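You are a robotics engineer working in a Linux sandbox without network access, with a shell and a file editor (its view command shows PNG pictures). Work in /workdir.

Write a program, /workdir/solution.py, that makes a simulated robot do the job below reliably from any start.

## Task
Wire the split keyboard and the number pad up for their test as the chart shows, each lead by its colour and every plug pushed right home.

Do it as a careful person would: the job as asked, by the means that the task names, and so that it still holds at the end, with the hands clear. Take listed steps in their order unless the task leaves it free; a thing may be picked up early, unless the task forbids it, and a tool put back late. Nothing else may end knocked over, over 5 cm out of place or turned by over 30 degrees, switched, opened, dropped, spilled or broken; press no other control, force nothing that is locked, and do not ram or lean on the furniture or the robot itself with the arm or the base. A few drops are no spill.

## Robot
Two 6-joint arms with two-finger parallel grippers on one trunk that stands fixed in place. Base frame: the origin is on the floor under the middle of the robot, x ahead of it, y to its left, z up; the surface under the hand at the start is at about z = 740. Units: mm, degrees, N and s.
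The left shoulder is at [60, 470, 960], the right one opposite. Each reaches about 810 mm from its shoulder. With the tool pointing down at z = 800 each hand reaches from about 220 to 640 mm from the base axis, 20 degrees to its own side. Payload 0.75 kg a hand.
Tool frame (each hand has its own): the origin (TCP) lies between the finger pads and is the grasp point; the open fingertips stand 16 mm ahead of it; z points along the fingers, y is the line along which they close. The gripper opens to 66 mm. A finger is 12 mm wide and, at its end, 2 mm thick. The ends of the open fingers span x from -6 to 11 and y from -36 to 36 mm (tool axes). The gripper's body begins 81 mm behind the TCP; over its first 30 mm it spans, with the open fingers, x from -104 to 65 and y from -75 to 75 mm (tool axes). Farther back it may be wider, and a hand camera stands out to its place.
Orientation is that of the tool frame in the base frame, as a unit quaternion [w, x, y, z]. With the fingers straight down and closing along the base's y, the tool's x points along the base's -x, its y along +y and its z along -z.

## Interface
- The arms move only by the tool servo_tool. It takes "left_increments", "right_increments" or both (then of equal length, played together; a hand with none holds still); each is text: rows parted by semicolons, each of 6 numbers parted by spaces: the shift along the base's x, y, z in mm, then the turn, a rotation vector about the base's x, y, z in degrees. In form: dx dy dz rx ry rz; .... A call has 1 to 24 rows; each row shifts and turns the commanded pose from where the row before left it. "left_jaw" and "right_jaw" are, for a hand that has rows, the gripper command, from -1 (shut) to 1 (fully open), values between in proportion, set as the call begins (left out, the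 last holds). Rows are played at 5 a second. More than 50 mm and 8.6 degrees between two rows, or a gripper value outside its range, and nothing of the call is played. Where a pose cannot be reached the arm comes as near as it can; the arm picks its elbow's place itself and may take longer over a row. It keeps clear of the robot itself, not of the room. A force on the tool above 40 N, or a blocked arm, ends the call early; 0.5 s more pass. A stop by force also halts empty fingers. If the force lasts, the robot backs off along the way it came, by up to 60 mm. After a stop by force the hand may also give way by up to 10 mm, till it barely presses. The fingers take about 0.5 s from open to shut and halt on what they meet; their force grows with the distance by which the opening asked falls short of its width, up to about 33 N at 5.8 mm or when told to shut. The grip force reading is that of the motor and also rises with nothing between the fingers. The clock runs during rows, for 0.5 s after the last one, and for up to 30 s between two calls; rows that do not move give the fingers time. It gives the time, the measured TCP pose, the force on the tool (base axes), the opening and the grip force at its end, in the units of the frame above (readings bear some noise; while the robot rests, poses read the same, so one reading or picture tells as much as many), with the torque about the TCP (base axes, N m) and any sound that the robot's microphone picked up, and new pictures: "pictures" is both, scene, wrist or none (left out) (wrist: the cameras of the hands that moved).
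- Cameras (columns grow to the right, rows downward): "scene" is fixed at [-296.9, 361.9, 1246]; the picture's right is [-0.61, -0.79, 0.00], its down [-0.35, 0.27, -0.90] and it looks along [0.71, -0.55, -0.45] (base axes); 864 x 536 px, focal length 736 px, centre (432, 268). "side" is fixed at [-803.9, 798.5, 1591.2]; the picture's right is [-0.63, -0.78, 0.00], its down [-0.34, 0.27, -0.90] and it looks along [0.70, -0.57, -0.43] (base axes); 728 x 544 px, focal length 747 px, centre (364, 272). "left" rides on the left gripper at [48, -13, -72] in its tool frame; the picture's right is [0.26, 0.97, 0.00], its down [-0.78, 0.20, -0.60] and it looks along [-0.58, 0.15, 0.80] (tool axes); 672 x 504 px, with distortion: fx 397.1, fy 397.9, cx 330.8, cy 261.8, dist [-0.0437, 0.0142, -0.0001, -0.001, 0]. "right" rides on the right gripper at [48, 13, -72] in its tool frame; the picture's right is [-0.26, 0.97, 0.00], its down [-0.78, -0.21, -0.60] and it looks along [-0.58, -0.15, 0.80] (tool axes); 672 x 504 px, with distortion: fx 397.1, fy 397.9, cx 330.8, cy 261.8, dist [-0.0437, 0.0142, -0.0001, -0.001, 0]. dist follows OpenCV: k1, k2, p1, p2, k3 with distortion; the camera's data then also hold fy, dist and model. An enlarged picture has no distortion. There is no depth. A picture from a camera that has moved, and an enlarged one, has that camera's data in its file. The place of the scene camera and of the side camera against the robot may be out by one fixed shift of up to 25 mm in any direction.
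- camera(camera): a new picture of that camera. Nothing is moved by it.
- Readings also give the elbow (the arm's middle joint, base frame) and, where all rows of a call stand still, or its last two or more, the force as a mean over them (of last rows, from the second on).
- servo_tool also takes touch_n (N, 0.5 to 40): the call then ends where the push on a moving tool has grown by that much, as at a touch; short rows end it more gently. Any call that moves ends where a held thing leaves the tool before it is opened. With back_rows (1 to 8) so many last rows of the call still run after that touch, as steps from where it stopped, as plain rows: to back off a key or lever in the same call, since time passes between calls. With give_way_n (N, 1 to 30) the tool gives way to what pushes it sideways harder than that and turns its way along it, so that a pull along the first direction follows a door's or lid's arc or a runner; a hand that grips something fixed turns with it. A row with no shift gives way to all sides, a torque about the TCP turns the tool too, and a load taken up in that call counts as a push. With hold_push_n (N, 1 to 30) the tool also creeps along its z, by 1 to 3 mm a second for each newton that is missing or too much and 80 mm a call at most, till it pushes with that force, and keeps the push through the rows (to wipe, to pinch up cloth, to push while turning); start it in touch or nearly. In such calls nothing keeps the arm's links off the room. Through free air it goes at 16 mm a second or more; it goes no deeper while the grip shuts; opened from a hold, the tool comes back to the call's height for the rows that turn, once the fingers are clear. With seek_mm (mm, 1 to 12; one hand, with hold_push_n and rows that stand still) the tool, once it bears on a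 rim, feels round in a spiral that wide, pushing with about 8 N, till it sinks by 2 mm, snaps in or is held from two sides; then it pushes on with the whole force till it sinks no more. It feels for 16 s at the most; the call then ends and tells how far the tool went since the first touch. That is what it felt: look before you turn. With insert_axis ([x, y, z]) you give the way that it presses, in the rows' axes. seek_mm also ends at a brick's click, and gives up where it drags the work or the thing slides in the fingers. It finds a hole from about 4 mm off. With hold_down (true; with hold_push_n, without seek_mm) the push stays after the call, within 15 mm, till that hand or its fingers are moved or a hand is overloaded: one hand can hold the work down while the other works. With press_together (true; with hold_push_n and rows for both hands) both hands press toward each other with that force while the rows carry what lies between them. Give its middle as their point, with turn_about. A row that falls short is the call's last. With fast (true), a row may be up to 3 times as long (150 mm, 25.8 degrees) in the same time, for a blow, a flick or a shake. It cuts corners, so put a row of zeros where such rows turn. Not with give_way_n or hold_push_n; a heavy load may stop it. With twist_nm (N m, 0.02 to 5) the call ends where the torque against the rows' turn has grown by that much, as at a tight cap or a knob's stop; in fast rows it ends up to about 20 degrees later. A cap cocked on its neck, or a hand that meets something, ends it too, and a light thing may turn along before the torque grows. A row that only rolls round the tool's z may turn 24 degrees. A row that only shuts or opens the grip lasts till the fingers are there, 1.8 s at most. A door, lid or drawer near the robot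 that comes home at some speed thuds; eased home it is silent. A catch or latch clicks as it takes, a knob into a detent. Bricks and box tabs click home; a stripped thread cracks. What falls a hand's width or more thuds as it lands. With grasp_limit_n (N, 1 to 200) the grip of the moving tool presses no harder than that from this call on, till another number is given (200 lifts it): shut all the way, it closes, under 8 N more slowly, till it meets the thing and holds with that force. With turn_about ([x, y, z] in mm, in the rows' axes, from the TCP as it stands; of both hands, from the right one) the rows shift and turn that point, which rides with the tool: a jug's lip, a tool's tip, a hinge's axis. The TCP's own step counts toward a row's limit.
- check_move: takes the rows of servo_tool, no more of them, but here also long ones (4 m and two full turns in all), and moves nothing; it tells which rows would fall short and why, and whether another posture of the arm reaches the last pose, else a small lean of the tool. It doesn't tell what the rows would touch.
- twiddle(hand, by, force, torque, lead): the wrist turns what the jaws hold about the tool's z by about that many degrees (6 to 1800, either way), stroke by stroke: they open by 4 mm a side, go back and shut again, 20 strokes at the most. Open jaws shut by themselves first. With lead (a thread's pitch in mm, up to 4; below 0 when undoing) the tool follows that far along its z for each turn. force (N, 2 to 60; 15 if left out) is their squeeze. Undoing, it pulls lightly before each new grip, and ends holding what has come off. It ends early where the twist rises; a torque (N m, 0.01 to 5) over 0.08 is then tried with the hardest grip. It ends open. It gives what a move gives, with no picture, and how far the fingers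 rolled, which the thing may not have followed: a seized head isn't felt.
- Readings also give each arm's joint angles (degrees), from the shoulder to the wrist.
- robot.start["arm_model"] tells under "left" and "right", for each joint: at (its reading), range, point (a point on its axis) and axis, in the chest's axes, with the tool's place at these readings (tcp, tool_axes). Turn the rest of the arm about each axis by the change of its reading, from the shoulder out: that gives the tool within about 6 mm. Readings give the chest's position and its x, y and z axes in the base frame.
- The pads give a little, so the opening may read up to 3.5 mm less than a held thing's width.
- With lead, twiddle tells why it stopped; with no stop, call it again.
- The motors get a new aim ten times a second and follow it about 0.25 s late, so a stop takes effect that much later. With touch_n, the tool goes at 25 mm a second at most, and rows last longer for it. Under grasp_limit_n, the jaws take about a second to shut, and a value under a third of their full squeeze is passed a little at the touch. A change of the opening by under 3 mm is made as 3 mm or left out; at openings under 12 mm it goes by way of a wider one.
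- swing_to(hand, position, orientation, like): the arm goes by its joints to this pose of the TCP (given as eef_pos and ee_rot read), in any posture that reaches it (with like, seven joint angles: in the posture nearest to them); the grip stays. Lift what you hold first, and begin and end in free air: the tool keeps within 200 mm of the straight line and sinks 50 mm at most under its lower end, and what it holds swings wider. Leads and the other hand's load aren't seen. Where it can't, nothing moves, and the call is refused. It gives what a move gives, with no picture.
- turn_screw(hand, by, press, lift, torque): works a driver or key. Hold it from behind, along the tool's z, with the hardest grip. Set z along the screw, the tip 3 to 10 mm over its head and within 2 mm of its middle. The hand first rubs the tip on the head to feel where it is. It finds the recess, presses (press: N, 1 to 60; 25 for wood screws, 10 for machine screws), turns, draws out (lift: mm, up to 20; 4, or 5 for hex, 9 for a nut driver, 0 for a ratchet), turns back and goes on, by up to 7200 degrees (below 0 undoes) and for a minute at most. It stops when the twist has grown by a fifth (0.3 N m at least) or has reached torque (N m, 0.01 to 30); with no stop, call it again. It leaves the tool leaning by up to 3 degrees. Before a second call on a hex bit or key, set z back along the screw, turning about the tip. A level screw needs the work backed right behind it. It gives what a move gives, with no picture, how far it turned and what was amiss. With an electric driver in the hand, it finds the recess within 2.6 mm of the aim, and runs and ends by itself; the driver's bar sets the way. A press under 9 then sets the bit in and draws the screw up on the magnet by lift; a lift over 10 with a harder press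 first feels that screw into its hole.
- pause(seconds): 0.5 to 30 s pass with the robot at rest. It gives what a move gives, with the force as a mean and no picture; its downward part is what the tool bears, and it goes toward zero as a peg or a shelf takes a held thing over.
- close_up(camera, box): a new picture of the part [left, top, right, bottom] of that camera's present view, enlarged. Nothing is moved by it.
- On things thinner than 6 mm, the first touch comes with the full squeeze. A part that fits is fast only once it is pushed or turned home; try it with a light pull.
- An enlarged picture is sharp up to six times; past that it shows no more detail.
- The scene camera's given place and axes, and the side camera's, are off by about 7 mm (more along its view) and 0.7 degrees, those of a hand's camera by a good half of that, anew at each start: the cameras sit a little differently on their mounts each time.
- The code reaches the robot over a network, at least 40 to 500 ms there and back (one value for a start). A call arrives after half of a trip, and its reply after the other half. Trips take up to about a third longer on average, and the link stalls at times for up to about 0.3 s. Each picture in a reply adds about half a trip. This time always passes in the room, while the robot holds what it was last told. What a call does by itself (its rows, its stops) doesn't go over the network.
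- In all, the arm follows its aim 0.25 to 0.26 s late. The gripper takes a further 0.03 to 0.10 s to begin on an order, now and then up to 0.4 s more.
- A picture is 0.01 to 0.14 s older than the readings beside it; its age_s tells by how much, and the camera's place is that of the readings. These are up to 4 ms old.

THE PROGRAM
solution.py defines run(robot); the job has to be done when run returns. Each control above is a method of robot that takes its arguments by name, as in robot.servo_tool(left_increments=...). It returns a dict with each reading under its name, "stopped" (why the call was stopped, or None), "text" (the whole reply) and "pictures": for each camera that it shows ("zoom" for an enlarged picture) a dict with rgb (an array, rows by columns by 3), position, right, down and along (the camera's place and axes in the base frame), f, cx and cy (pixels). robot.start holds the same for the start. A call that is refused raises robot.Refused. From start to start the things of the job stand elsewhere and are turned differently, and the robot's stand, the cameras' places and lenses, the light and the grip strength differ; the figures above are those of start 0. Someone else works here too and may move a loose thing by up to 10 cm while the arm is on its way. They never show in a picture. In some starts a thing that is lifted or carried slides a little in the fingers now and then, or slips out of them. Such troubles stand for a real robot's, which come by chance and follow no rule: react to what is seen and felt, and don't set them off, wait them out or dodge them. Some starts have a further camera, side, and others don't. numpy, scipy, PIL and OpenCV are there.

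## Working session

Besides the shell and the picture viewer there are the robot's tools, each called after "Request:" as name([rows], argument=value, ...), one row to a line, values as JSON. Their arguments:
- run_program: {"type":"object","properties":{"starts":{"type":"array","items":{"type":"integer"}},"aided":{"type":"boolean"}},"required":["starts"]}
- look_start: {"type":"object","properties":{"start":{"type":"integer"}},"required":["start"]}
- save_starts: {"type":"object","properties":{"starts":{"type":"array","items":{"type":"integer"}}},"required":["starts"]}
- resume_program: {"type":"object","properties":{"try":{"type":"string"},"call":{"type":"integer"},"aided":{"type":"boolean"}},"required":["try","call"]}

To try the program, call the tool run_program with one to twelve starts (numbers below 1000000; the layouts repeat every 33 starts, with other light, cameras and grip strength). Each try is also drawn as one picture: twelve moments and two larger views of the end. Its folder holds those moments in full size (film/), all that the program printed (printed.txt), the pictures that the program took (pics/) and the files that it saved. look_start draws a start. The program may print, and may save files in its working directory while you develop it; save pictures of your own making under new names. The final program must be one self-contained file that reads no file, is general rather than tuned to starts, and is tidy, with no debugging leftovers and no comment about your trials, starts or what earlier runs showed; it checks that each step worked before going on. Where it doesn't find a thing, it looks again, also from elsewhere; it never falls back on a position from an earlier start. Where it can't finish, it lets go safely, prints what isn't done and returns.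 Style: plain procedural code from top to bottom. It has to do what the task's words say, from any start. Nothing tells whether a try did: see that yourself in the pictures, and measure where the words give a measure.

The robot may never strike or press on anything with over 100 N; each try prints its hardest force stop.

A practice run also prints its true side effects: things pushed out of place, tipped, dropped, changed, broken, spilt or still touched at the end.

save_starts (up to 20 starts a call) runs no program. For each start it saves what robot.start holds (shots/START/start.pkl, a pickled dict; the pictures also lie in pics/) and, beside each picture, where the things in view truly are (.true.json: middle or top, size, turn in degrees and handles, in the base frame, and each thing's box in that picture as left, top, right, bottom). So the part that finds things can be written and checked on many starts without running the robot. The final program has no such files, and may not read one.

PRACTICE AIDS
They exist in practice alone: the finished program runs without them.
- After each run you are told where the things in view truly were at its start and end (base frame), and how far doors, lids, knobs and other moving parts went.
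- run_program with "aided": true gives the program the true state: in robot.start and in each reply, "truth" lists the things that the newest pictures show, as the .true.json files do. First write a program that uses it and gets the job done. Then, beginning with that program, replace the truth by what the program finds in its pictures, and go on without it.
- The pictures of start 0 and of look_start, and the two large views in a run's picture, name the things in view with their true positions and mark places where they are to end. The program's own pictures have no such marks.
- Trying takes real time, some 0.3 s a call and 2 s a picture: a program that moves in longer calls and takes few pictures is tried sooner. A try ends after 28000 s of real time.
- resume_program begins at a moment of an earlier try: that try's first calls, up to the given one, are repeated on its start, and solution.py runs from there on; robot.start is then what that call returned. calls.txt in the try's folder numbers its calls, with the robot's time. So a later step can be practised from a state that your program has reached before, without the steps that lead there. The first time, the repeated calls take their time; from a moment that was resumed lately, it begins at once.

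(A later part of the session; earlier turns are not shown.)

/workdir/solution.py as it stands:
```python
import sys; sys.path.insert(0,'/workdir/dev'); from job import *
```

```bash
cd /workdir; sed -n 800,1180p tmp/solution_051.py
```

```text
    return go(arm, *[pose for pose, end in zip(over, (start, target)) if not near and norm(pose - end) > 5], target, opening=opening)


def take_arm(job, side):
    """Gives the arm of this side, with the other one out of its way."""
    other = job['arms']['right' if side == 'left' else 'left']
    if norm(other['pose'][:3, 3] - PARK[other['side']]) > 30:
        fly(other, hand_pose(PARK[other['side']]))
    return job['arms'][side]


def calibrate(arm):
    """Finds where the camera sits on the hand, from the fingertips in the mean of some pictures of the table."""
    pictures = []
    for step in range(6):
        x, y, z = PARK[arm['side']]
        fly(arm, hand_pose((x + 20 * step, y - np.sign(y) * 50 * step, z - 20), 0, -15), OPEN)
        pictures.append(look(arm)['soft'])
        if step > 0:
            mount, quality = fit_mount({**arm['view'], 'soft': np.mean(pictures, 0), 'pose': arm['stated mount']}, arm['width'])
            if quality > 0.93 - 0.06 * step:
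                arm['mount'] = mount
                return


def viewpoint(point, tilt):
    """The hand's pose for a look at a point of a face, such that the fingers hide only what is above it."""
    return hand_pose(point + (-30 - tilt, 0, 110 - tilt), 0, tilt)


def serving(job, point, leans=(0,)):
    """The arm, tilt and lean for work on a point near the faces: an arm that is stretched out, or a straight wrist, is hard to steer."""
    def merit(choice):
        side, tilt, lean = choice
        poses = (hand_pose(point + (-45, 0, 10), 0, tilt + 9, lean), hand_pose(point + (-20, 0, 10), 0, tilt, lean), viewpoint(point, tilt))
        postures = [posture(job['arms'][side], pose) for pose in poses]
        if any(joints is None for joints in postures):
            return -200 - tilt - abs(lean) - abs(point[1] - PARK[side][1])
        bend, room = np.degrees([min(joints[2] for joints in postures), wrist_room(postures[0], job['arms'][side]['least bend'])])
        return min(bend, 70) + min(room, 3) - 0.4 * tilt - 0.2 * abs(lean) + 8 * (side == 'left')

    return max(itertools.product(PARK, (20, 25, 30), leans), key=merit)


def find_row(job):
    """Finds the tester, and from it roughly where the other devices stand. Tells whether it was found."""
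    arm = take_arm(job, 'right')
    for x, y in itertools.product((280, 350, 220), (-260, -330, -190)):
        fly(arm, hand_pose((x, y, 920), 0, 10), OPEN)
        face, quality = seek_face(look(arm), face_marks('tester'), frame(origin=(x + 200, y, SOCKET_HEIGHT)), (110, 70, 40))
        job['places'] = {'tester': arm['pose'][:3, 3] - place(inverse(face), arm['pose'][:3, 3])}
        if quality > 0.5 and find_face(job, arm, 'tester', 0, 20):
            job['places'] = {device: job['places']['tester'] + shift for device, shift in ROW.items()}
            arm['wall'] = job['places']['tester'][1] + BENCH[0][1]
            return True
    return False


def bare_marks(job, device):
    """The marks of a face, less the mouths that have a plug in them."""
    taken = [on_face(socket['across'], 0) for socket in job['sockets'] if socket['device'] == device and socket['filled']]
    return [mark for mark in face_marks(device) if all(norm(mark['centre'] - mouth) > 1 for mouth in taken)]


def find_face(job, arm, device, across, tilt):
    """Looks at a device from before a point of its face. Gives the view from there and the face's pose, or None."""
    marks = bare_marks(job, device)
    for back, spread in (((0, 0, 0), (35, 35, 25)), ((-70, 0, 40), (90, 110, 40)), ((-40, 50, 20), (80, 80, 30))):
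        for _ in range(3):
            guess = frame(origin=job['places'][device])
            fly(arm, viewpoint(place(guess, on_face(across, 0)) + back, tilt), OPEN)
            view = look_square(arm, guess[0, 3] + 100)
            face, quality = seek_face(view, marks, guess, spread)
            if quality < 0.55:
                break
            job['places'][device] = face[:3, 3]
            if not any(back) and norm(face[:3, 3] - guess[:3, 3]) < 22:
                return view, face
            back, spread = (0, 0, 0), (20, 20, 20)
    return None


def push_to_rail(job, device):
    """Slides a keyboard back against the rail of its tray, which is to take the push on its plugs."""
    side, tilt, _ = serving(job, job['places'][device])
    arm, tilt = take_arm(job, side), max(tilt, 25)
    if find_face(job, arm, device, 0, tilt) is None:
        return
    hand, force = hand_pose((0, 0, 0), 0, tilt), 7
    hand = moved(hand, job['places'][device] + (0, 0, 3) - place(hand, TOE))
    go(arm, moved(hand, (-25, 0, 10)), moved(hand, (-12, 0, 0)), opening=44)
    go(arm, hand, stride=6, free=False)
    slid = arm['pose'][0, 3] - hand[0, 3]
    for _ in range(20):
        lift = (force > 15) * force / 4  # its front feet may hang over the edge of the tray
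        stopped = go(arm, moved(hand, (slid + 2, 0, 0)), stride=6, push=(force, 0, lift), free=False)['stopped']
        last, slid = slid, arm['pose'][0, 3] - hand[0, 3]
        force = force + 4 if slid < last + 2 else min(force, 11)
        if stopped or force > (23 if job['places'][device][0] + slid < job['places']['tester'][0] - 8 else 15):
            break
    job['places'][device] = job['places'][device] + (slid, 0, 0)
    go(arm, moved(hand, (slid - 12, 0, 0)), moved(hand, (slid - 50, 0, 70)))


def mouth_of(socket):
    return socket['face'] @ frame(origin=on_face(socket['across'], 0))


def shows_mouth(socket, found):
    return any(norm(mark['centre'] - on_face(socket['across'], 0)) < 1 for mark, _ in found)


def survey(job, socket):
    """Looks at a socket with the empty hand that is to serve it, and notes its pose and the look of the face around it."""
    device, marks = socket['device'], bare_marks(job, socket['device'])
    leans = (0,) if 'usb' in socket['kind'] else (0, -6, 6, -12, 12, -18, 18)
    side, tilt, lean = serving(job, job['places'][device] + on_face(socket['across'], 0), leans)
    arm = take_arm(job, side)
    seen = find_face(job, arm, device, socket['across'], tilt)
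    if seen is None:
        return False
    view, face = seen
    views = [look(arm, place(face, on_face(socket['across'], 0)), 2.3), view]
    face, found, _ = fit_face(views, face, marks, (2, 1.5, 1), 0.55, np.r_[10, 10, 10, np.radians([0.7, 0.5, 3])], frame(origin=face[:3, 3]))
    socket.update(side=side, tilt=tilt, lean=lean, face=face)
    if 'patches' not in socket or shows_mouth(socket, found):
        socket['patches'] = face_patches(views, face, marks)
    return True


def face_again(arm, socket):
    """Looks at a surveyed socket and fits its face anew. Gives the enlarged view and whether the mouth is seen empty, or None."""
    fly(arm, viewpoint(mouth_of(socket)[:3, 3], socket['tilt']), OPEN)
    views, expected = [look(arm, mouth_of(socket)[:3, 3], 2.3), look(arm)], level_frame(socket['face'])
    start = vote(views[1], expected, socket['patches'], (15, 15), 3)[0]
    face, found, shown = fit_face(views, start, socket['patches'], (4, 1.5, 1), 0.7, np.r_[8, 5, 5, np.radians([0.7, 0.5, 2])], expected)
    if len(found) < max(3, 0.3 * shown):
        return None
    socket['face'] = face
    return views[0], shows_mouth(socket, found)


def gap_at(socket, view):
    """How far the plug in a socket stands out, where the line of sight to it meets the socket's height, or None if none is seen."""
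    mouth, length = mouth_of(socket), PINS[socket['kind']][0]
    fits = [fit_plug(view, socket['kind'], socket['colour'], mouth @ frame(origin=(-out, 0, 0)),
                     np.r_[4, np.r_[0.3, 0.3, np.radians([0.5, 1, 1])] * (1 + 2 * out / length)])
            for out in np.arange(0, length, 3)]
    pose, quality = max(fits, key=lambda fit: fit[1] * (norm(gap(mouth, fit[0])[1:3]) < 2.5))
    shoulder, eye = (place(inverse(mouth), each[:3, 3]) for each in (pose, view['pose']))
    shine = 0.8 * (socket['colour'] == 'black')  # its shining rim makes a black plug seem deeper in
    return shoulder[2] * eye[0] / eye[2] - shoulder[0] + shine if quality > 0.35 and norm(shoulder[1:]) < 2.5 else None


# ---------------------------------------------------------------- finding the plugs on the table

STANDS = list(itertools.product((-10, -24, 0), (460, 300, 120, -60, -240)))  # for overviews: the hand's tilt, its y from the tester's
# Trials in fitting a plug, the likeliest first: how it stands, its roll, the doubt of that and the doubt of its height.
FLAT_TRIALS = (('', 0, 3, 10), ('', -35, 15, 10), ('', 35, 15, 10), (ON_EDGE, 0, 15, 10))
ROUND_TRIALS = (('', 0, 3, 10), ('', 0, 3, 0.5))


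def bench(job):
    """The corners of the table before the devices."""
    return job['places']['tester'][:2] + BENCH


def middle_of(pose):
    return place(pose, MIDDLE)


def row_line(job, y):
    """How far ahead the devices' faces stand at this place along the row."""
    return np.min([np.where(abs(y - middle) < 76, x, job['places']['tester'][0]) for x, middle, _ in job['places'].values()], 0)


def is_low(job, y):
    """Whether the keyboards on their tray stand at this place along the row, or else the taller boxes."""
    return y > job['places']['tester'][1] + 115


def filled_at(job):
    """Where along the row plugs are in."""
    return np.array([mouth_of(socket)[1, 3] for socket in job['sockets'] if socket['filled']])


def mate_of(job, socket):
    return next(other for other in job['sockets'] if other['colour'] == socket['colour'] and other is not socket)


def spots_near(job, view, socket, point, radius):
    """Where plugs of a socket's colour seem to lie within a radius of a point: (score, pose), the best first."""
    low, high = np.int32(np.clip(point[:2] + np.outer((-1, 1), (1, 1)) * (radius + 60), *(bench(job) + [(-50, 0), (70, 50)])))
    spots = spot_plugs(view, socket['kind'], socket['colour'], low, high)
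    if 'usb' in socket['kind']:
        spots += [(0.8 * score, pose) for score, pose in spot_plugs(view, socket['kind'] + ON_EDGE, socket['colour'], low, high) if score > 0.45]
    return sorted((spot for spot in spots if norm(middle_of(spot[1])[:2] - point[:2]) < radius), key=lambda spot: -spot[0])


def best_fit(view, colour, kinds, guesses):
    """The plug that the view bears out best, of these kinds and near one of these poses, or None."""
    fits = []
    for kind, guess in itertools.product(sorted(kinds), guesses):
        for rank, (stance, roll, roll_doubt, height_doubt) in enumerate(FLAT_TRIALS if 'usb' in kind else ROUND_TRIALS):
            start = guess @ frame(turn([np.radians(roll - roll_of(guess)), 0, 0]))
            pose, quality = fit_plug(view, kind + stance, colour, start, np.r_[10, 10, height_doubt, np.radians([roll_doubt, 3, 10])])
            if colour == 'black':  # its rim shines, so it looks smaller and farther than it is; a shadow has no bright pin
                sight, lines = view['pose'][:3, 3] - middle_of(pose), np.linspace([(2, 0, 0), (-4, 0, 0)], [(8, 0, 0), (-20, 0, 0)], 9)
                pose = moved(pose, 0.026 * (not rank) * sight)
                pin, body = sample(view['grey'], pixels(view, place(pose, lines))).mean(0)
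                if sight @ pose[:3, 0] > -0.6 * norm(sight):
                    quality *= np.interp((pin + 10) / (body + 10), (1.1, 1.5), (0.5, 1))
            height = middle_of(pose)[2] - BODIES[kind + stance][1] / 2 - TABLE
            quality -= 0.08 * bool(rank) + np.interp(height, (-20, -5, 9, 30), (0.6, 0, 0, 0.4))
            if abs(roll_of(pose)) < 47:
                fits.append((quality, {'colour': colour, 'kind': kind + stance, 'pose': pose}))
    quality, plug = max(fits, key=lambda fit: fit[0], default=(0, None))
    return plug if quality > 0.48 else None


def poses_near(pose, unsure):
    """A plug's pose both ways round and, if it is unsure, also shifted and turned a little."""
    steps = [(0, 0, 0)] + list(itertools.product((-9, 0, 9), (-3.5, 3.5), (-8, 8))) * int(unsure)
    return [pose @ frame(turn([0, 0, np.radians(yaw + about)]), MIDDLE + (along, across, 0)) @ frame(origin=-MIDDLE)
            for along, across, yaw in steps for about in (0, 180)]


def over(job, point, side):
    """Takes a hand, if it can the one of this side, to where its camera looks down on a point of the table. Gives its arm, or None."""
    x, y = np.clip(point[:2], bench(job)[0] + (0, 100), (row_line(job, point[1]) - 45, np.inf))
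    poses = [backed(hand_pose((max(x, 225), y, 885), yaw, tilt), back, 0)
             for tilt, back in ((-15, 5), (0, 15), (15, 45), (30, 90)) for yaw in (0, 45, -45)]
    if not can_reach(job['arms'][side], poses[3]):
        side = 'left' if y > 0 else 'right'
    for pose in poses:
        if can_reach(job['arms'][side], pose):
            fly(take_arm(job, side), pose, OPEN)
            return job['arms'][side]
    return None


def look_down_on(job, socket, point, radius):
    """Looks from above for a socket's plug near a point. Gives the plug, with the clutter around it, or None."""
    arm, mate = over(job, point, socket['side']), mate_of(job, socket)
    if arm is None:
        return None
    view, kinds = look(arm), {socket['kind'], socket['kind'] if mate['filled'] else mate['kind']}
    spots = spots_near(job, view, socket, point, radius)
    for score, guess in spots[:3]:
        middle = middle_of(guess)
        if mate['filled'] and norm(middle[:2] - mouth_of(mate)[:2, 3]) < 75 and abs((heading(guess) + 90) % 180 - 90) < 20:
            continue
        if len(kinds) == 1 and not mate['filled'] and mate['plug'] and norm(middle - middle_of(mate['plug']['pose'])) < 45:
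            continue
        if norm(middle[:2] - point[:2]) > 55:
            socket['hints'].append((1 + score, middle, 50))
            continue
        near = look(arm, middle, 2.5)
        plug = best_fit(near, socket['colour'], kinds, poses_near(guess, score < 0.6))
        if plug and len(kinds) > 1:  # give the lead's other plug the same start
            plug = best_fit(near, socket['colour'], kinds, [guess, plug['pose']])
        if plug and plug['kind'].startswith(socket['kind']):
            return {**plug, 'clutter': clutter_around(plug, [near, view]), 'cover': cover_on(near, plug['kind'], plug['pose'])}
    return None


def overview(job, sockets, tilt, y):
    """Looks at a part of the table from high up, and notes for these sockets where their plugs may lie."""
    centre = job['places']['tester'] + (-200, y, 0)
    arm = take_arm(job, 'left' if centre[1] > 0 else 'right')
    fly(arm, hand_pose((max(centre[0], 230), centre[1], 1000), 0, tilt), OPEN)
    view = look(arm)
    for socket in sockets:
        outward = np.sign(mouth_of(socket)[1, 3] - mouth_of(mate_of(job, socket))[1, 3])
        for score, pose in spots_near(job, view, socket, centre + (80, 0, 0), 260)[:4]:
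            beyond = outward * (pose[1, 3] - mouth_of(socket)[1, 3])
            socket['hints'].append((score + np.clip(beyond + 90, -200, 0) / 400, middle_of(pose), 55))


def find_plug(job, socket):
    """Looks for a socket's free plug: where it was last seen, and then all over the table. Gives the plug, or None."""
    last, socket['plug'] = socket['plug'], None
    expected = (last['pose'] if last else mouth_of(socket))[1, 3] - job['places']['tester'][1]
    stands = sorted(STANDS, key=lambda stand: abs(stand[1] - expected) + 8 * abs(stand[0] + 10))
    hints, tried = socket['hints'], []
    if last:
        hints.append((2, middle_of(last['pose']), 130))
    while not socket['plug'] and len(tried) < 12 and (hints or stands):
        hints.sort(key=lambda hint: hint[0])
        if stands and (not hints or hints[-1][0] < 0.3 + 0.02 * len(stands)):
            overview(job, [socket], *stands.pop(0))
            continue
        _, point, radius = hints.pop()
        if all(norm(point - other) > 25 for other in tried):
            tried.append(point)
            socket['plug'] = look_down_on(job, socket, point, radius)
    hints.clear()
    return socket['plug']


# ---------------------------------------------------------------- taking plugs up and laying them down
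# A grip: how far behind its shoulder a plug is held, the hand's tilt, its lean to the side, whether it is turned
# about, and the room between the plug and each open finger.

HOLD = 17.0  # how far behind its shoulder a plug is best held


def clutter_points(plug):
    return place(level_frame(plug['pose']), np.c_[plug['clutter'], np.zeros(len(plug['clutter']))])


def make_grip(plug, behind, tilt, lean=0, turned=0):
    """A grip whose open fingers keep inside the clutter around the plug; 'squeeze' tells how tight that is."""
    width = BODIES[plug['kind']][0] if behind < BODY + 5 else CORD + 1
    along, across = plug['clutter'].T
    gaps = [sign * across[(abs(along + behind) < 7) & (sign * across > width / 2 + 3 * (behind > BODY))] - width / 2 for sign in (1, -1)]
    gaps = np.array([np.sort(np.r_[each, np.full(9, 99)])[8] for each in gaps])
    left, right = np.clip(gaps - 2, 3, 6.5 if abs(lean) < 20 else 4)
    return {'behind': behind, 'tilt': tilt, 'lean': lean, 'turned': turned, 'width': width,
            'opening': width + left + right, 'aside': (left - right) / 2,
            'squeeze': np.clip(9 - gaps, 0, 6).sum() + 16 * is_covered(plug['cover'], behind * (gaps.min() > 3))}


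def backed(hand, back, up):
    """The hand drawn back and up, square to the line along which its fingers close."""
    ahead = np.cross(hand[:3, 1], (0, 0, 1))
    return moved(hand, (up * np.cross(ahead, hand[:3, 1]) - back * ahead) / norm(ahead))


def grasp_pose(kind, pose, grip):
    """The hand's pose for a grip on a plug that lies at this pose, with the open fingertips just down on the table."""
    askew = np.degrees(np.arcsin(pose[2, :2])) * (1, 'usb' in kind)  # its cord may hold it tipped or rolled
    pitch, roll = np.clip(askew, (-18, -24), (18, 24)) * (abs(askew) > 6) * (grip['behind'] < BODY) * np.cos(np.radians(grip['turned']))
    hand = hand_pose((0, 0, 0), heading(pose) + grip['turned'], grip['tilt'] + pitch, grip['lean'] + roll)
    hand = moved(hand, place(level_frame(pose), (-grip['behind'], grip['aside'], 0)) - place(hand, PINCH))
    lowest = place(hand, np.vstack(both_fingers(FINGER[:4], grip['opening'])))[:, 2].min()
    return backed(hand, 0, middle_of(pose)[2] - BODIES[kind][1] / 2 - abs(askew[1]) / 12 - lowest)


def meets_microphone(job, hand):
    capsule = place(inverse(hand), job['places']['microphone'] + CAPSULE)
    return (abs(capsule - (-20, 0, -160)) < (95, 85, 95)).all(1).any()


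def can_take(job, side, kind, pose, grip):
    """Whether a hand can come down on a plug with this grip, clear of the table, the devices and the plugs that are in."""
    hand = grasp_pose(kind, pose, grip)
    x, y, z = place(hand, np.vstack(both_fingers(FINGER, grip['opening']) + [GRIPPER, CAMERA])).T
    room = row_line(job, y) - x - 5
    room -= 42 * ((abs(y[:, None] - filled_at(job)) < 24).any(1) & (z > TABLE + 15))
    return (room[z < TABLE + np.where(is_low(job, y), 62, 88)].min() > 0 and place(hand, GRIPPER)[:, 2].min() > TABLE + 15
            and not meets_microphone(job, hand)
            and all(can_reach(job['arms'][side], backed(hand, *way)) for way in ((0, 0), (15, 32), (0, 70))))


def look_close(job, arm, socket, hand):
    """Looks at a socket's plug from a pose of the hand just over it and fits it anew. Tells whether it still lies there."""
    plug = socket['plug']
    fly(arm, hand, 45)
    view = look(arm, middle_of(plug['pose']), 1.6)
    guesses = [moved(plug['pose'], middle_of(pose) - middle_of(plug['pose']))
               for _, pose in spots_near(job, view, socket, middle_of(plug['pose']), 35)[:2]]
    for farther in (0, -0.06, 0.06):
        seen = best_fit(view, plug['colour'], {socket['kind']},
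                        [moved(pose, farther * (middle_of(pose) - view['pose'][:3, 3])) for pose in guesses + [plug['pose']]])
        if seen:
            plug.update(seen)
            return True
    return False


def let_go(arm, width):
    """Eases the push off, opens the fingers just enough and takes them away upward."""
    hand = arm['pose']
    go(arm, hand, free=False)
    play(arm, [arm['aim']] * 2, width + 12)
    go(arm, backed(hand, 2, 20), backed(hand, 20, 75), stride=20)


def holds(arm, plug):
    return -4.5 < arm['width'] - plug['grip']['width'] < (0.5 if plug['grip']['behind'] < BODY else 1.5)
```

```bash
cd /workdir; sed -n 1180,1450p tmp/solution_051.py
```

```text
    return -4.5 < arm['width'] - plug['grip']['width'] < (0.5 if plug['grip']['behind'] < BODY else 1.5)


def note_drawn(job, socket, y):
    """Notes that a socket's plug was drawn this far to the left, and where that has taken the lead's other plug."""
    socket['draw'], other = None, mate_of(job, socket)['plug']
    if other:
        other['pose'][1, 3] = max(other['pose'][1, 3], y - LEADS[socket['colour']])


def draw_along(job, arm, socket):
    """Draws a lead to the left by its held plug, so that its other plug passes under the leads that are in."""
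    hand = arm['pose']
    x = np.clip(hand[0, 3], 270, row_line(job, hand[1, 3]) - 85)
    poses = [frame(hand[:3, :3], (x, y, hand[2, 3])) for y in np.arange(socket['draw'] - 7, hand[1, 3], -15)]
    go(arm, next((pose for pose in poses if can_reach(arm, pose)), hand), stride=20)
    note_drawn(job, socket, arm['pose'][1, 3])


def pick_up(job, side, socket, grip):
    """Takes a socket's plug off the table and lifts it. Tells whether it is in the fingers."""
    arm, plug = take_arm(job, side), socket['plug']
    plug['grip'], kind, roll = grip, plug['kind'], roll_of(plug['pose'])
    hand = grasp_pose(kind, plug['pose'], grip)
    if not look_close(job, arm, socket, backed(hand, 15 - max(0, grip['behind'] - 25) * np.cos(np.radians(grip['turned'])), 32)):
        return False
    if plug['kind'] != kind or (abs(roll_of(plug['pose']) - roll) > 12 and not can_take(job, side, kind, plug['pose'], grip)):
        return False
    hand = grasp_pose(kind, plug['pose'], grip)
    if not settle(arm, backed(hand, 0, 17), 1.5, 2, opening=grip['opening']):
        return False
    go(arm, backed(hand, 0, -3.5), stride=3.5, free=False)
    go(arm, moved(arm['pose'], (0, 0, 0.4)), free=False)
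    play(arm, [arm['aim']] * 4, 0)
    plug['held'] = inverse(arm['pose']) @ plug['pose']
    if not holds(arm, plug):
        let_go(arm, grip['opening'] - 10)
        return False
    along, across = plug['clutter'].T
    beside = (along > 5 - grip['behind']) & (along < PINS[kind][0]) & (abs(across) < BODIES[kind][0] / 2 + 4)
    if min(np.sum(beside & (across > 0)), np.sum(beside & (across < 0))) > 12 or is_covered(plug['cover']):  # it lies under a lead
        back = np.r_[-along[beside], plug['cover']].max() + PINS[kind][0]
        hand = moved(hand, plug['pose'][:3, 0] * (-back, -back, 0) + (0, 0, 2))
        go(arm, hand, stride=10, free=False)
    go(arm, backed(hand, 0, CARRY - hand[2, 3] if grip['behind'] < BODY else 35), stride=20)
    return holds(arm, plug)


def put_down(arm, plug, pose, lean=0):
    """Lays the held plug on the table, placed and turned as the pose is."""
    hand = grasp_pose(plug['kind'], pose, {**plug['grip'], 'lean': lean, 'aside': 0, 'opening': plug['grip']['width']})
    go(arm, moved(hand, (0, 0, arm['pose'][2, 3] - hand[2, 3])), moved(hand, (0, 0, 16)), stride=25)
    for height in range(8, -17, -4):
        stopped = go(arm, moved(hand, (0, 0, height)), stride=3, free=False)['stopped']
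        if stopped or arm['pose'][2, 3] > hand[2, 3] + height + 2.5 or arm['force'][2] > 12:
            break
    go(arm, moved(arm['pose'], (0, 0, 1.5 + abs(lean) / 10)), free=False)
    let_go(arm, plug['grip']['width'])
    plug['pose'] = pose


def laid(x, y, z, yaw):
    return frame(turn([0, 0, np.radians(yaw)]), (x, y, z)) @ frame(origin=-MIDDLE)


def free_places(job, socket):
    """Places on the table where the hand that serves a socket could take its plug, the best first."""
    plug, mate, (low, high) = socket['plug'], mate_of(job, socket), bench(job)
    clutter, filled = clutter_points(plug)[::4], filled_at(job)
    grip = make_grip({**plug, 'clutter': np.zeros((0, 2)), 'cover': np.zeros(0)}, HOLD, socket['tilt'])
    old, goal, ranked = middle_of(plug['pose']), mouth_of(socket)[:3, 3] - (120, 0, 0), []
    penned = np.sum(filled < old[1]) % 2 and old[0] > high[0] - 170  # inside the loop of a lead, which it must not drag along
    now = heading(plug['pose'])
    yaws = {np.clip(now, -most, most): (90 - most) / 2 for most in (20, 45, 90)}  # each with its cost
    if plug['kind'] != socket['kind']:  # straight ahead, the hand has most room to lean
        yaws = {0: 0}
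    elif abs(now) < 45:  # in line with the arm, a plug would take a straight wrist
        yaws.update({max(now - 60, -90): 30, min(now + 60, 90): 30})
    for x, y, yaw in itertools.product(np.arange(280, high[0] - 50, 15), np.arange(low[1] + 120, high[1] - 50, 20), yaws):
        new = laid(x, y, old[2], yaw)
        way, around = middle_of(new) - old, place(inverse(new), clutter)
        crowd = np.sum((abs(around[:, 0] + 12) < 32) & (abs(around[:, 1]) < 24))
        crossings = np.sum((filled - y) * (filled - goal[1]) < 0) * (x > high[0] - 170)
        taut = mate['filled'] and norm(place(new, (-60, 0, 0)) - mouth_of(mate)[:3, 3] + (60, 0, 0)) > LEADS[plug['colour']] - 100
        buckled = way @ plug['pose'][:3, 0] < -80 and new[:3, 0] @ plug['pose'][:3, 0] > 0.6
        cost = norm(way) + 0.6 * norm(middle_of(new) - goal) + 20 * np.sqrt(crowd) + yaws[yaw] + 150 * (crossings + taut + buckled)
        cost += 3 * penned * max(0, high[0] - 115 - x)
        if norm(way) > 25:
            ranked.append((cost + (15 + 15 * socket['moves']) * job['chance'].random(), new))
    socket['moves'] += 1
    ranked.sort(key=lambda entry: entry[0])
    for swings, count in (((-25, 25, 0), 90), ((0,), 600)):  # its cord may swing a plug round when it is let go
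        for _, new in ranked[:count]:
            away = np.sign(new[1, 3] - job['arms'][socket['side']]['pivots'][0, 1])
            if all(can_take(job, socket['side'], plug['kind'], moved(new, shift) @ frame(turn([0, 0, np.radians(swing)])), grip)
                   for swing in swings for shift in ((-15, 0, 0), (15, 30 * away, 0))):
                yield new


def far_places(job, socket):
    """Places for a socket's plug so far to the left that its lead is drawn through, the best first."""
    old, high = middle_of(socket['plug']['pose']), bench(job)[1]
    others = [middle_of(other['plug']['pose']) for other in job['sockets'] if other['plug'] and other is not socket and not other['filled']]
    spots = [np.array((x, min(socket['draw'], high[1] - 50), old[2])) for x in np.arange(280, high[0] - 70, 15)]
    spots.sort(key=lambda spot: abs(spot[0] - old[0]) - 3 * min([80] + [norm(spot - other) for other in others]))
    return [laid(*spot, yaw) for yaw in (90, 60) for spot in spots]


def move_plug(job, socket, places, missed):
    """Lays a socket's plug on the first of these places that a hand can take it to. Tells whether any hand got at it.

    A flat plug that stands on edge is rolled over on the way: the hand takes its cord leaning one way and lays it down leaning the other.
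    """
    plug, ways = socket['plug'], []
    sense = socket['sense'] * (plug['kind'] != socket['kind'])
    leans = (0, 15, -15, 30, -30) if sense else (0, 8, -8, 15, -15)
    for behind, tilt, lean, turned in itertools.product((HOLD, 9, 24, 39, 47), (20, 5, 30, -10), leans, (0, 180)):
        grip, roll = make_grip(plug, behind, tilt, lean, turned), -sense if turned else sense
        cost = grip['squeeze'] + abs(lean) / 3 + abs(tilt - 20 * (not sense)) / 20 + turned / 60 + abs(behind - HOLD) / 10
        cost += sum(8 * (abs(behind - other) < 10) for other in missed) + len(missed) * job['chance'].random()
        cost += 0.6 * roll * lean * (behind > BODY)
        ways += [(cost + (side != socket['side']), side, grip, 43 * roll) for side in PARK]
    ways = (way[1:] for way in sorted(ways, key=lambda way: way[0]) if can_take(job, way[1], plug['kind'], plug['pose'], way[2]))
    ways = list(itertools.islice(ways, 16))
    for new in itertools.islice(places, 60 if ways else 0):
        for side, grip, lean in ways:
            if can_take(job, side, plug['kind'], new, {**grip, 'lean': lean}):
                if pick_up(job, side, socket, grip):
                    put_down(job['arms'][side], plug, new, lean)
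                    socket['sense'] *= -1 if sense else 1  # if its cord stands it up again, the other way is the right one
                    missed.clear()
                else:
                    missed.append(grip['behind'])
                return True
    return False


def cord_spot(plug, behind):
    """The point of the table this far behind a plug's shoulder."""
    return np.r_[place(level_frame(plug['pose']), (-behind, 0, 0))[:2], middle_of(plug['pose'])[2] - BODIES[plug['kind']][1] / 2]


def sweep_spot(job, plug, swept):
    """How far behind a plug to sweep its cord: the nearest place not yet tried where the fingers can get at it."""
    def cost(behind):
        x, y, _ = cord_spot(plug, behind)
        room = 120 if np.any(abs(y - filled_at(job)) < 32) else 3
        return behind + 200 * (x > row_line(job, y) - room) + 70 * swept.count(behind)

    swept.append(min((34 if plug['pose'][0, 3] > 280 else 42, 48, 62, 90, 120, 150, 180), key=cost))
    return swept[-1]


def sweep(job, socket, behind):
    """Sweeps a plug that no hand can take toward the middle of the table, with the shut fingertips set down beside its cord.

    Tells whether a hand could reach there.
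    """
    plug, spot = socket['plug'], cord_spot(socket['plug'], behind)
    room, low = row_line(job, spot[1]) - spot[0], is_low(job, spot[1])
    way, tilts, length = (-1, (40, 32, 25), 70 - room) if room < spot[0] - 230 else (1, (-15, -25, -32, 0, 15), 280 - spot[0])
    others = clutter_points(plug) - middle_of(plug['pose'])
    free = np.sort(np.r_[way * others[(abs(others[:, 1]) < 22) & (way * others[:, 0] > 12), 0], np.full(9, 200)])[8] - 20
    length = max(np.clip(free, length - 24, length), 25)
    stances = [(0, tilt, 0) for tilt in tilts]
    if room < 20 and not low:  # turned sideways, the fingertips are a wedge that gets between the cord and a box
        stances = [(90 * sign, tilt, -30 * sign) for tilt in (0, 12, -12) for sign in (1, -1)] + stances

    def hand_at(stance):
        hand, (x, y, z) = hand_pose((0, 0, 0), *stance), cord_spot(plug, behind)
        tips = place(hand, np.vstack(both_fingers(FINGER[:4], 0)))
        corner = tips[tips[:, 2].argmin()]
        x = min(x - way * (2 + behind / 7 + 4.5 * (way > 0)) - corner[0], row_line(job, y) + (13 if low else 2) - tips[:, 0].max())
        return moved(hand, (x, y - tips[:, 1].mean(), z - corner[2]))

    options = [(side, stance) for stance in stances for side in (('left', 'right') if spot[1] > 0 else ('right', 'left'))]
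    options = [(side, stance) for reach in (length + 7, 0) for side, stance in options
               if all(can_reach(job['arms'][side], moved(hand_at(stance), (shift * way, 0, 0))) for shift in (3 * way - 5, reach))]
    if not options:
        return False
    path = ((40 * way, 0, 35), (0, 0, 0), (length * way, 0, 0))
    side, stance = min(options, key=lambda option: sum(meets_microphone(job, moved(hand_at(option[1]), shift)) for shift in path))
    arm = take_arm(job, side)
    look_close(job, arm, socket, moved(hand_at(stance), middle_of(plug['pose']) - spot + (min(0, 45 * way), 0, 45)))
    hand = hand_at(stance)
    slant = max(0, stance[1] - 19) * low  # along their edges, the fingers can slide in under a keyboard that overhangs
    above = moved(hand, (-17 * np.tan(np.radians(slant)), 0, 17))
    if go(arm, moved(above, (40 * way, arm['pose'][1, 3] - above[1, 3], 35)), moved(above, (40 * way, 0, 35)), opening=0)['stopped']:
        return False
    settle(arm, moved(above, (16 * way, 0, 3)), 1.5, 2)
    go(arm, above, stride=3.5, free=False)
    short = (arm['pose'][0, 3] - above[0, 3], 0, 0)
    if way * short[0] > 1.5:  # the fingers touch a device, and would stick to it on their way down
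        hand, above = moved(hand, short), moved(above, short)
        go(arm, above, free=False)
    for pose in route(above, moved(hand, (0, 0, -1)), 4.6):
        if go(arm, pose, stride=3, free=False)['stopped'] or arm['force'][2] > 18:
            break
    high, far = arm['pose'][2, 3] - hand[2, 3], way * (length + 0.4 * max(0, behind - 50))
    hand[2, 3] += high + np.interp(high, (2, 6), (0.5, -1.5))  # a cord that they have landed on is dragged along
    go(arm, moved(hand, (far + 4 * way, 0, 0)), stride=10, free=False)
    go(arm, moved(hand, (far, 0, 10)), opening=14)  # the cord may stick between the fingertips
    go(arm, moved(hand, (far, 0, 90)))
    plug['pose'] = moved(plug['pose'], (way * length * 34 / behind, 0, 0))
    return True


def shift_plug(job, socket, places, missed, swept):
    """Moves a socket's plug to one of these places, or else sweeps it to where it can be taken. Tells whether it was moved."""
    if len(missed) < 4 and move_plug(job, socket, places, missed):
        return not missed
    for _ in range(7):
        if sweep(job, socket, sweep_spot(job, socket['plug'], swept)):
            break
    missed.clear()
    return False


def draw_lead(job, socket):
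    """Draws a lead through by laying this socket's plug down far to the left; carried straight back, it would twist the lead."""
    missed, swept = [], []
    for _ in range(6):
        if not find_plug(job, socket):
            break
        if shift_plug(job, socket, far_places(job, socket), missed, swept):
            note_drawn(job, socket, socket['plug']['pose'][1, 3])
            break
    socket['draw'] = None


# ---------------------------------------------------------------- plugging in

FEEL = 4.5  # the push with which a pin feels for a mouth


def see_held(arm, plug):
    """Fits the plug in the fingers anew. Gives the enlarged view, or None if the plug isn't there."""
    if not holds(arm, plug):
        return None
    view, held = look(arm, place(arm['pose'], PINCH - (8, 0, 0)), 1.9), plug['held']
    square = frame(turn([0, np.arctan2(held[2, 0], -held[0, 0]), 0]) @ DOWN, held[:3, 3] * (1, 0, 1))
    doubt = np.r_[3, 0.6, 2, np.radians([2, 5, 1.5])]
    fits = {slid: fit_plug(view, plug['kind'], plug['colour'], view['hand'] @ square @ frame(origin=(slid, 0, 0)), doubt) for slid in (0, -6, 6)}
    pose, quality = fits[max(fits, key=lambda slid: fits[slid][1] - abs(slid) / 75)]
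    plug.update(held=inverse(view['hand']) @ pose, cover=cover_on(view, plug['kind'], pose))
    return view if quality > 0.28 else None


def pin_tip(plug):
    return plug['held'] @ frame(origin=(PINS[plug['kind']][0], 0, 0))


def hand_for(plug, socket, tip):
    """The hand's pose that holds the plug in line with a socket, its tip at this point from the mouth."""
    return mouth_of(socket) @ frame(turn([np.radians(socket['lean']), 0, 0]), tip) @ inverse(pin_tip(plug))


def tip_at(arm, plug, socket):
    """Where the tip of the held plug is, from the mouth of a socket."""
    return gap(mouth_of(socket), arm['pose'] @ pin_tip(plug))[:3]


def stand_for(arm, plug, socket):
    """Where to hold a plug's tip, from its socket, so that the mouth shows in the middle of the slit between the fingers."""
    view = past_fingers({**arm['view'], 'pose': arm['mount']}, np.eye(4), arm['width'])
    tips = np.array([(-18, 0.6 * arm['mount'][1, 3] + aside, 0) for aside in np.arange(-20, 20.1, 0.5)])
    mouths = [place(inverse(hand_for(plug, socket, tip)), mouth_of(socket)[:3, 3]) for tip in tips]
    return np.average(tips, 0, sample(view['clear'], pixels(view, [mouths]))[0] + 1e-6)


def see_both(arm, plug, socket, doubt):
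```

```bash
cd /workdir; sed -n 1450,1720p tmp/solution_051.py
```

```text
def see_both(arm, plug, socket, doubt):
    """Holds the plug before its socket and fits both anew, the face within a doubt of its depth. Tells whether both were seen."""
    for aside, up in ((0, 0), (2.5, -2), (-2.5, -2), (-5, -4), (5, -4)):
        hand = hand_for(plug, socket, stand_for(arm, plug, socket) + (0, aside, up))
        settle(arm, hand, (9, 1.5 if up else 3, 9), 3, pin_tip(plug)[:3, 3], stride=10)
        view = see_held(arm, plug)
        if view is None or is_covered(plug['cover']):
            return False
        parts = [place(view['hand'] @ plug['held'], part) for part in plug_parts(plug['kind'])]
        views = [hiding(each, parts, 0.3) for each in (view, look(arm))]
        face, found, shown = fit_face(views, socket['face'], socket['patches'], (6, 3, 1.5, 1), 0.7,
                                      np.r_[doubt, 4, 4, np.radians([0.3] * 3)])
        if len(found) > 2 or shows_mouth(socket, found):
            socket['face'] = face
            return True
    return False


def touch_face(arm, plug, socket):
    """Touches the face with the pin, beside the mouth, and corrects its depth along the camera's line of sight."""
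    sight = mouth_of(socket)[:3, 3] - (arm['pose'] @ arm['mount'])[:3, 3]
    beside = np.array([0, np.sign(arm['mount'][1, 3]) * (8 + MOUTHS[plug['kind']][1] / 2), 0])
    go(arm, hand_for(plug, socket, beside + (2, 0, 0)), stride=6, free=False)
    go(arm, hand_for(plug, socket, beside + (tip_at(arm, plug, socket)[0] + 0.6, 0, 0)), push=(FEEL, 0, 0), stride=4, free=False)
    tip = tip_at(arm, plug, socket)
    socket['face'] = moved(socket['face'], sight / sight[0] * tip[0])


def enter(arm, plug, socket):
    """Feels the pin into the mouth with a light push, from one place after another. Tells whether it went in."""
    for spot in np.array([(0, 0, 0.4), (0, 0, 1.4), (0, 0, -0.6), (0, 1.1, 0.7), (0, -1.1, 0.1)]):
        settle(arm, hand_for(plug, socket, spot - (2.5, 0, 0)), (1.3, 0.6, 0.6), 3, pin_tip(plug)[:3, 3], stride=6)
        go(arm, hand_for(plug, socket, spot + (0.7, 0, 0)), stride=3, free=False)
        drift = np.zeros(3)
        for step in range(6):
            tip = tip_at(arm, plug, socket)
            if tip[0] > (1.4 if step < 3 else 0.5) or arm['snapped']:
                return True
            if step < 5:
                drift += 0.3 * np.clip(tip - spot, -2, 2) * (0, 1, 1)
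                go(arm, hand_for(plug, socket, spot - drift + (0.6, 0, 0)), push=(FEEL * (tip[0] > -1.2 or step > 0), 0, 0), free=False)
    return False


def push_home(arm, plug, socket):
    """Pushes the plug in along its axis, harder and harder, rocks it if it sticks, and pushes once more when it has snapped."""
    length, force, tip = PINS[plug['kind']][0], 5, tip_at(arm, plug, socket)
    axis = (tip - np.clip(tip, -1.2, 1.2)) * (0, 1, 1)
    rocks = [(0, 0, 0)] + [(0, 0, 2), (0, 0, -2), (0, 2, 0), (0, -2, 0)] * int(not socket['filled'] or socket['out'] > 1)
    for _ in range(25):
        home, force = arm['snapped'], max(force, 19 * arm['snapped'])
        ahead = np.clip(length - 1 - tip[0], 1, 6 if force < 10 else 1)
        stopped = go(arm, hand_for(plug, socket, axis + rocks[0] + (tip[0] + ahead, 0, 0)), push=(force, 0, 0), stride=5, free=False)['stopped']
        before, tip = tip, tip_at(arm, plug, socket)
        if tip[0] > length + 3:  # the keyboard has slid
            axis[1] = tip[1]
        if not arm['snapped'] and (tip[0] < before[0] + 2.5 or tip[0] > length - 2):
            if force < 26 and not any(rocks[0]) and not stopped:
                force += 7
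            else:
                force = max(5, force - 4 * bool(stopped))
                rocks.pop(0)
        if home or not rocks or not holds(arm, plug) or (force > 19 and tip[0] < 1.8):
            break


def insert(arm, plug, socket):
    """Brings the held plug to its socket and pushes it in. Tells whether it is in, home or not."""
    arm['snapped'] = False
    if see_held(arm, plug) is None or is_covered(plug['cover']):
        return False
    start, hand = arm['pose'], moved(hand_for(plug, socket, stand_for(arm, plug, socket)), (-12, 0, 12))
    go(arm, moved(start, (min(0, hand[0, 3] - 28 - start[0, 3]), 0, 0)), moved(hand, (-28, 0, CARRY - hand[2, 3])), hand, stride=25)
    if norm(arm['pose'][:3, 3] - hand[:3, 3]) > 22 or not see_both(arm, plug, socket, 3):
        return False
    for _ in range(3):
        touch_face(arm, plug, socket)
        if not see_both(arm, plug, socket, 0.1):
            return False
        if enter(arm, plug, socket):
            push_home(arm, plug, socket)
        tip = tip_at(arm, plug, socket)
        if arm['snapped'] or tip[0] > PINS[plug['kind']][0] / 2 + 1:
            return True
        inside = arm['pose']
        go(arm, hand_for(plug, socket, tip * (0, 1, 1) - (4, 0, 0)), stride=6, free=False)
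        if not see_both(arm, plug, socket, 3):
            if tip[0] > 2:  # the pin sticks, and the keyboard has come along
                go(arm, inside, stride=6, push=(8, 0, 0), free=False)
            return tip[0] > 2
    return False


def push_again(arm, socket):
    """Takes hold of a plug that stands out of its socket and pushes it home. Tells whether it got hold of it."""
    kind, hand = socket['kind'], hand_pose((0, 0, 0), 0, socket['tilt'])
    plug = {'kind': kind, 'colour': socket['colour'], 'grip': {'behind': HOLD, 'width': BODIES[kind][0]},
            'held': inverse(moved(hand, (-HOLD, 0, -1) - place(hand, PINCH)))}
    hand = hand_for(plug, socket, (PINS[kind][0] - socket['out'], 0, 0))
    settle(arm, backed(hand, 0, 20), 1.5, 2, opening=BODIES[kind][0] + 13)
    settle(arm, hand, 1, 2, stride=6)
    play(arm, [arm['aim']] * 4, 0)
    arm['snapped'], held = False, see_held(arm, plug) is not None
    if held:
        push_home(arm, plug, socket)
    let_go(arm, BODIES[kind][0])
    return held


# ---------------------------------------------------------------- the job

CHART = [('black', 'tester', 'POWER'), ('black', 'supply', 'OUT'),  # the two ends of each lead, the left one first
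         ('white', 'tester', 'MIC'), ('white', 'microphone', 'OUT'),
         ('yellow', 'number pad', 'USB'), ('yellow', 'tester', 'PAD'),
         ('blue', 'left half', 'USB'), ('blue', 'tester', 'KEYS'),
         ('red', 'right half', 'LINK'), ('red', 'left half', 'LINK')]


def working_order(job, sockets):
    """The sockets in the order to serve them in.

    A lead that is in lies over those that are not, and a plug that was carried across it would wind its lead round it.
    So the leads go in from right to left, and a right plug that lies beyond one of them is first drawn through under it.
    """
    def push(socket):
        outward = np.sign(mouth_of(socket)[1, 3] - mouth_of(mate_of(job, socket))[1, 3])
        return outward * (socket['plug']['pose'][1, 3] - mouth_of(socket)[1, 3]) if socket['plug'] else np.inf

    order = []
    for left, right in zip(sockets[::2], sockets[1::2]):
        pointing = [end['plug']['pose'][1, 0] if end['plug'] else 0 for end in (left, right)]
        if left['kind'] == right['kind'] and pointing[0] < pointing[1]:
            left['plug'], right['plug'] = right['plug'], left['plug']
        y = mouth_of(right)[1, 3]
        last = max((mouth_of(socket)[1, 3] for socket in order if mouth_of(socket)[1, 3] < y), default=-np.inf)
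        if push(right) > y - last - 2 * PINS[right['kind']][0]:
            left['draw'] = min(y + 15, last + 75) + LEADS[left['colour']]
        order += sorted((left, right), key=push) if left['draw'] is None else [right, left] if 'usb' in left['kind'] else [left, right]
    return order


def check_socket(job, socket):
    """Looks at a socket and notes whether a plug is in it, how far that stands out and whether it is home. Tells whether it was seen.

    A plug is home if it was pushed home and has not come out since by more than the socket's 'limit'.
    """
    seen = face_again(take_arm(job, socket['side']), socket)
    if seen is None and survey(job, socket):
        seen = face_again(job['arms'][socket['side']], socket)
    if seen is None:
        return False
    view, empty = seen
    out = None if empty else gap_at(socket, view)
    if out is None:
        socket['filled'] = socket['home'] = socket['home'] and not empty
    else:
        socket.update(filled=True, out=out, home=socket['home'] and out < socket['limit'], limit=min(socket['limit'], out + 0.35))
    return True


def heard_pop(job):
    """Whether a plug was heard to come out of its socket in this round."""
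    return any(arm['popped'] for arm in job['arms'].values())


def fetch(job, socket):
    """Finds a socket's plug, frees it if need be, and takes it up with the hand that serves the socket. Gives the plug, or None."""
    missed, swept = [], []
    if mate_of(job, socket)['draw'] is not None:
        draw_lead(job, mate_of(job, socket))
    for _ in range(14):
        plug = None if heard_pop(job) else find_plug(job, socket)
        if plug is None:
            return None
        grip = min((make_grip(plug, behind, socket['tilt']) for behind in (HOLD, 13, 21)), key=lambda grip: round(grip['squeeze'] / 3))
        if plug['kind'] == socket['kind'] and not missed and grip['squeeze'] < 14 and can_take(job, socket['side'], plug['kind'], plug['pose'], grip):
            if pick_up(job, socket['side'], socket, grip):
                if socket['draw'] is not None:
                    draw_along(job, job['arms'][socket['side']], socket)
                return plug
            missed.append(grip['behind'])
            if plug['kind'] == socket['kind']:
                continue
        shift_plug(job, socket, free_places(job, socket), missed, swept)
    return None


def plug_in(job, socket):
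    """Sees to it that a socket has its plug home. Tells whether anything had to be done."""
    for attempt in range(5):
        if not check_socket(job, socket) or socket['home'] or attempt == 4:
            return attempt > 0
        socket['limit'] = 0.7 if socket['filled'] else 0.15
        if socket['filled']:
            socket['home'] = push_again(job['arms'][socket['side']], socket)
            continue
        arm, plug = job['arms'][socket['side']], fetch(job, socket)
        if plug is None:
            return True
        socket['filled'], socket['home'] = insert(arm, plug, socket), arm['snapped']
        if socket['filled'] or not holds(arm, plug):
            let_go(arm, plug['grip']['width'])
        else:
            go(arm, backed(arm['pose'], 15, 0), backed(arm['pose'], 40, CARRY - arm['pose'][2, 3]), stride=15)
            put_down(arm, plug, next(free_places(job, socket), plug['pose']))
            if 'screws' in FACES[socket['device']]:
                push_to_rail(job, socket['device'])


def make_job(robot):
    job = {'arms': {side: make_arm(robot, side) for side in PARK}, 'chance': np.random.default_rng(0), 'sockets': []}
    for colour, device, label in CHART:
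        kind, across = FACES[device]['sockets'][label]
        job['sockets'].append({'colour': colour, 'device': device, 'label': label, 'kind': kind, 'across': across, 'filled': False,
                               'home': False, 'limit': 0, 'plug': None, 'hints': [], 'draw': None, 'moves': 0, 'sense': 1})
    return job


def prepare(job):
    """Finds the devices, their sockets and the plugs. Gives the sockets that can be served, in the order to serve them in."""
    for arm in job['arms'].values():
        calibrate(arm)
    if not find_row(job):
        return []
    for device in FACES:
        if 'screws' in FACES[device]:
            push_to_rail(job, device)
        for socket in sorted(job['sockets'], key=lambda socket: socket['across']):
            if socket['device'] == device:
                survey(job, socket)
    sockets = [socket for socket in job['sockets'] if 'face' in socket and 'face' in mate_of(job, socket)]
    for stand in STANDS[4::-1]:
        overview(job, sockets, *stand)
    for socket in sorted(sockets, key=lambda socket: -max(socket['hints'], key=lambda hint: hint[0], default=(0, (0, 0)))[1][1]):
        find_plug(job, socket)
    return working_order(job, sockets)


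def wire_up(job, order):
    """Goes through the sockets, and again as long as any of them needed work: a plug may have been pulled out meanwhile."""
    for _ in range(7):
        busy = job['arms']['left']['popped'] = job['arms']['right']['popped'] = False
        for socket in order:
            busy |= plug_in(job, socket)
            if heard_pop(job):
                break
        if not busy:
            return


def run(robot):
    job = make_job(robot)
    try:
        wire_up(job, prepare(job))
    except robot.Refused as refusal:
        print('Stopped, as the robot refused a call:', refusal)
        for arm in job['arms'].values():
            if arm['pose'][2, 3] < CARRY + 10:
                let_go(arm, 16)
    for side, arm in job['arms'].items():
        fly(arm, hand_pose(PARK[side]), OPEN)
    for socket in job['sockets']:
        if not socket['home']:
            print('Not done: the %(colour)s lead is not in the %(label)s socket of the %(device)s.' % socket)
```

```bash
cd /workdir; cp tmp/solution_051.py solution.py; python -c "
import ast,sys
src=open('solution.py').read()
ast.parse(src)
import solution
print('ok', hasattr(solution,'run'))
"; grep -nE "DEV|truth|open\(|pickle|print\(" solution.py; python -m pyflakes solution.py 2>/dev/null; awk 'length>150' solution.py | wc -l
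```

```text
ok True
1705:        print('Stopped, as the robot refused a call:', refusal)
1713:            print('Not done: the %(colour)s lead is not in the %(label)s socket of the %(device)s.' % socket)
0
```

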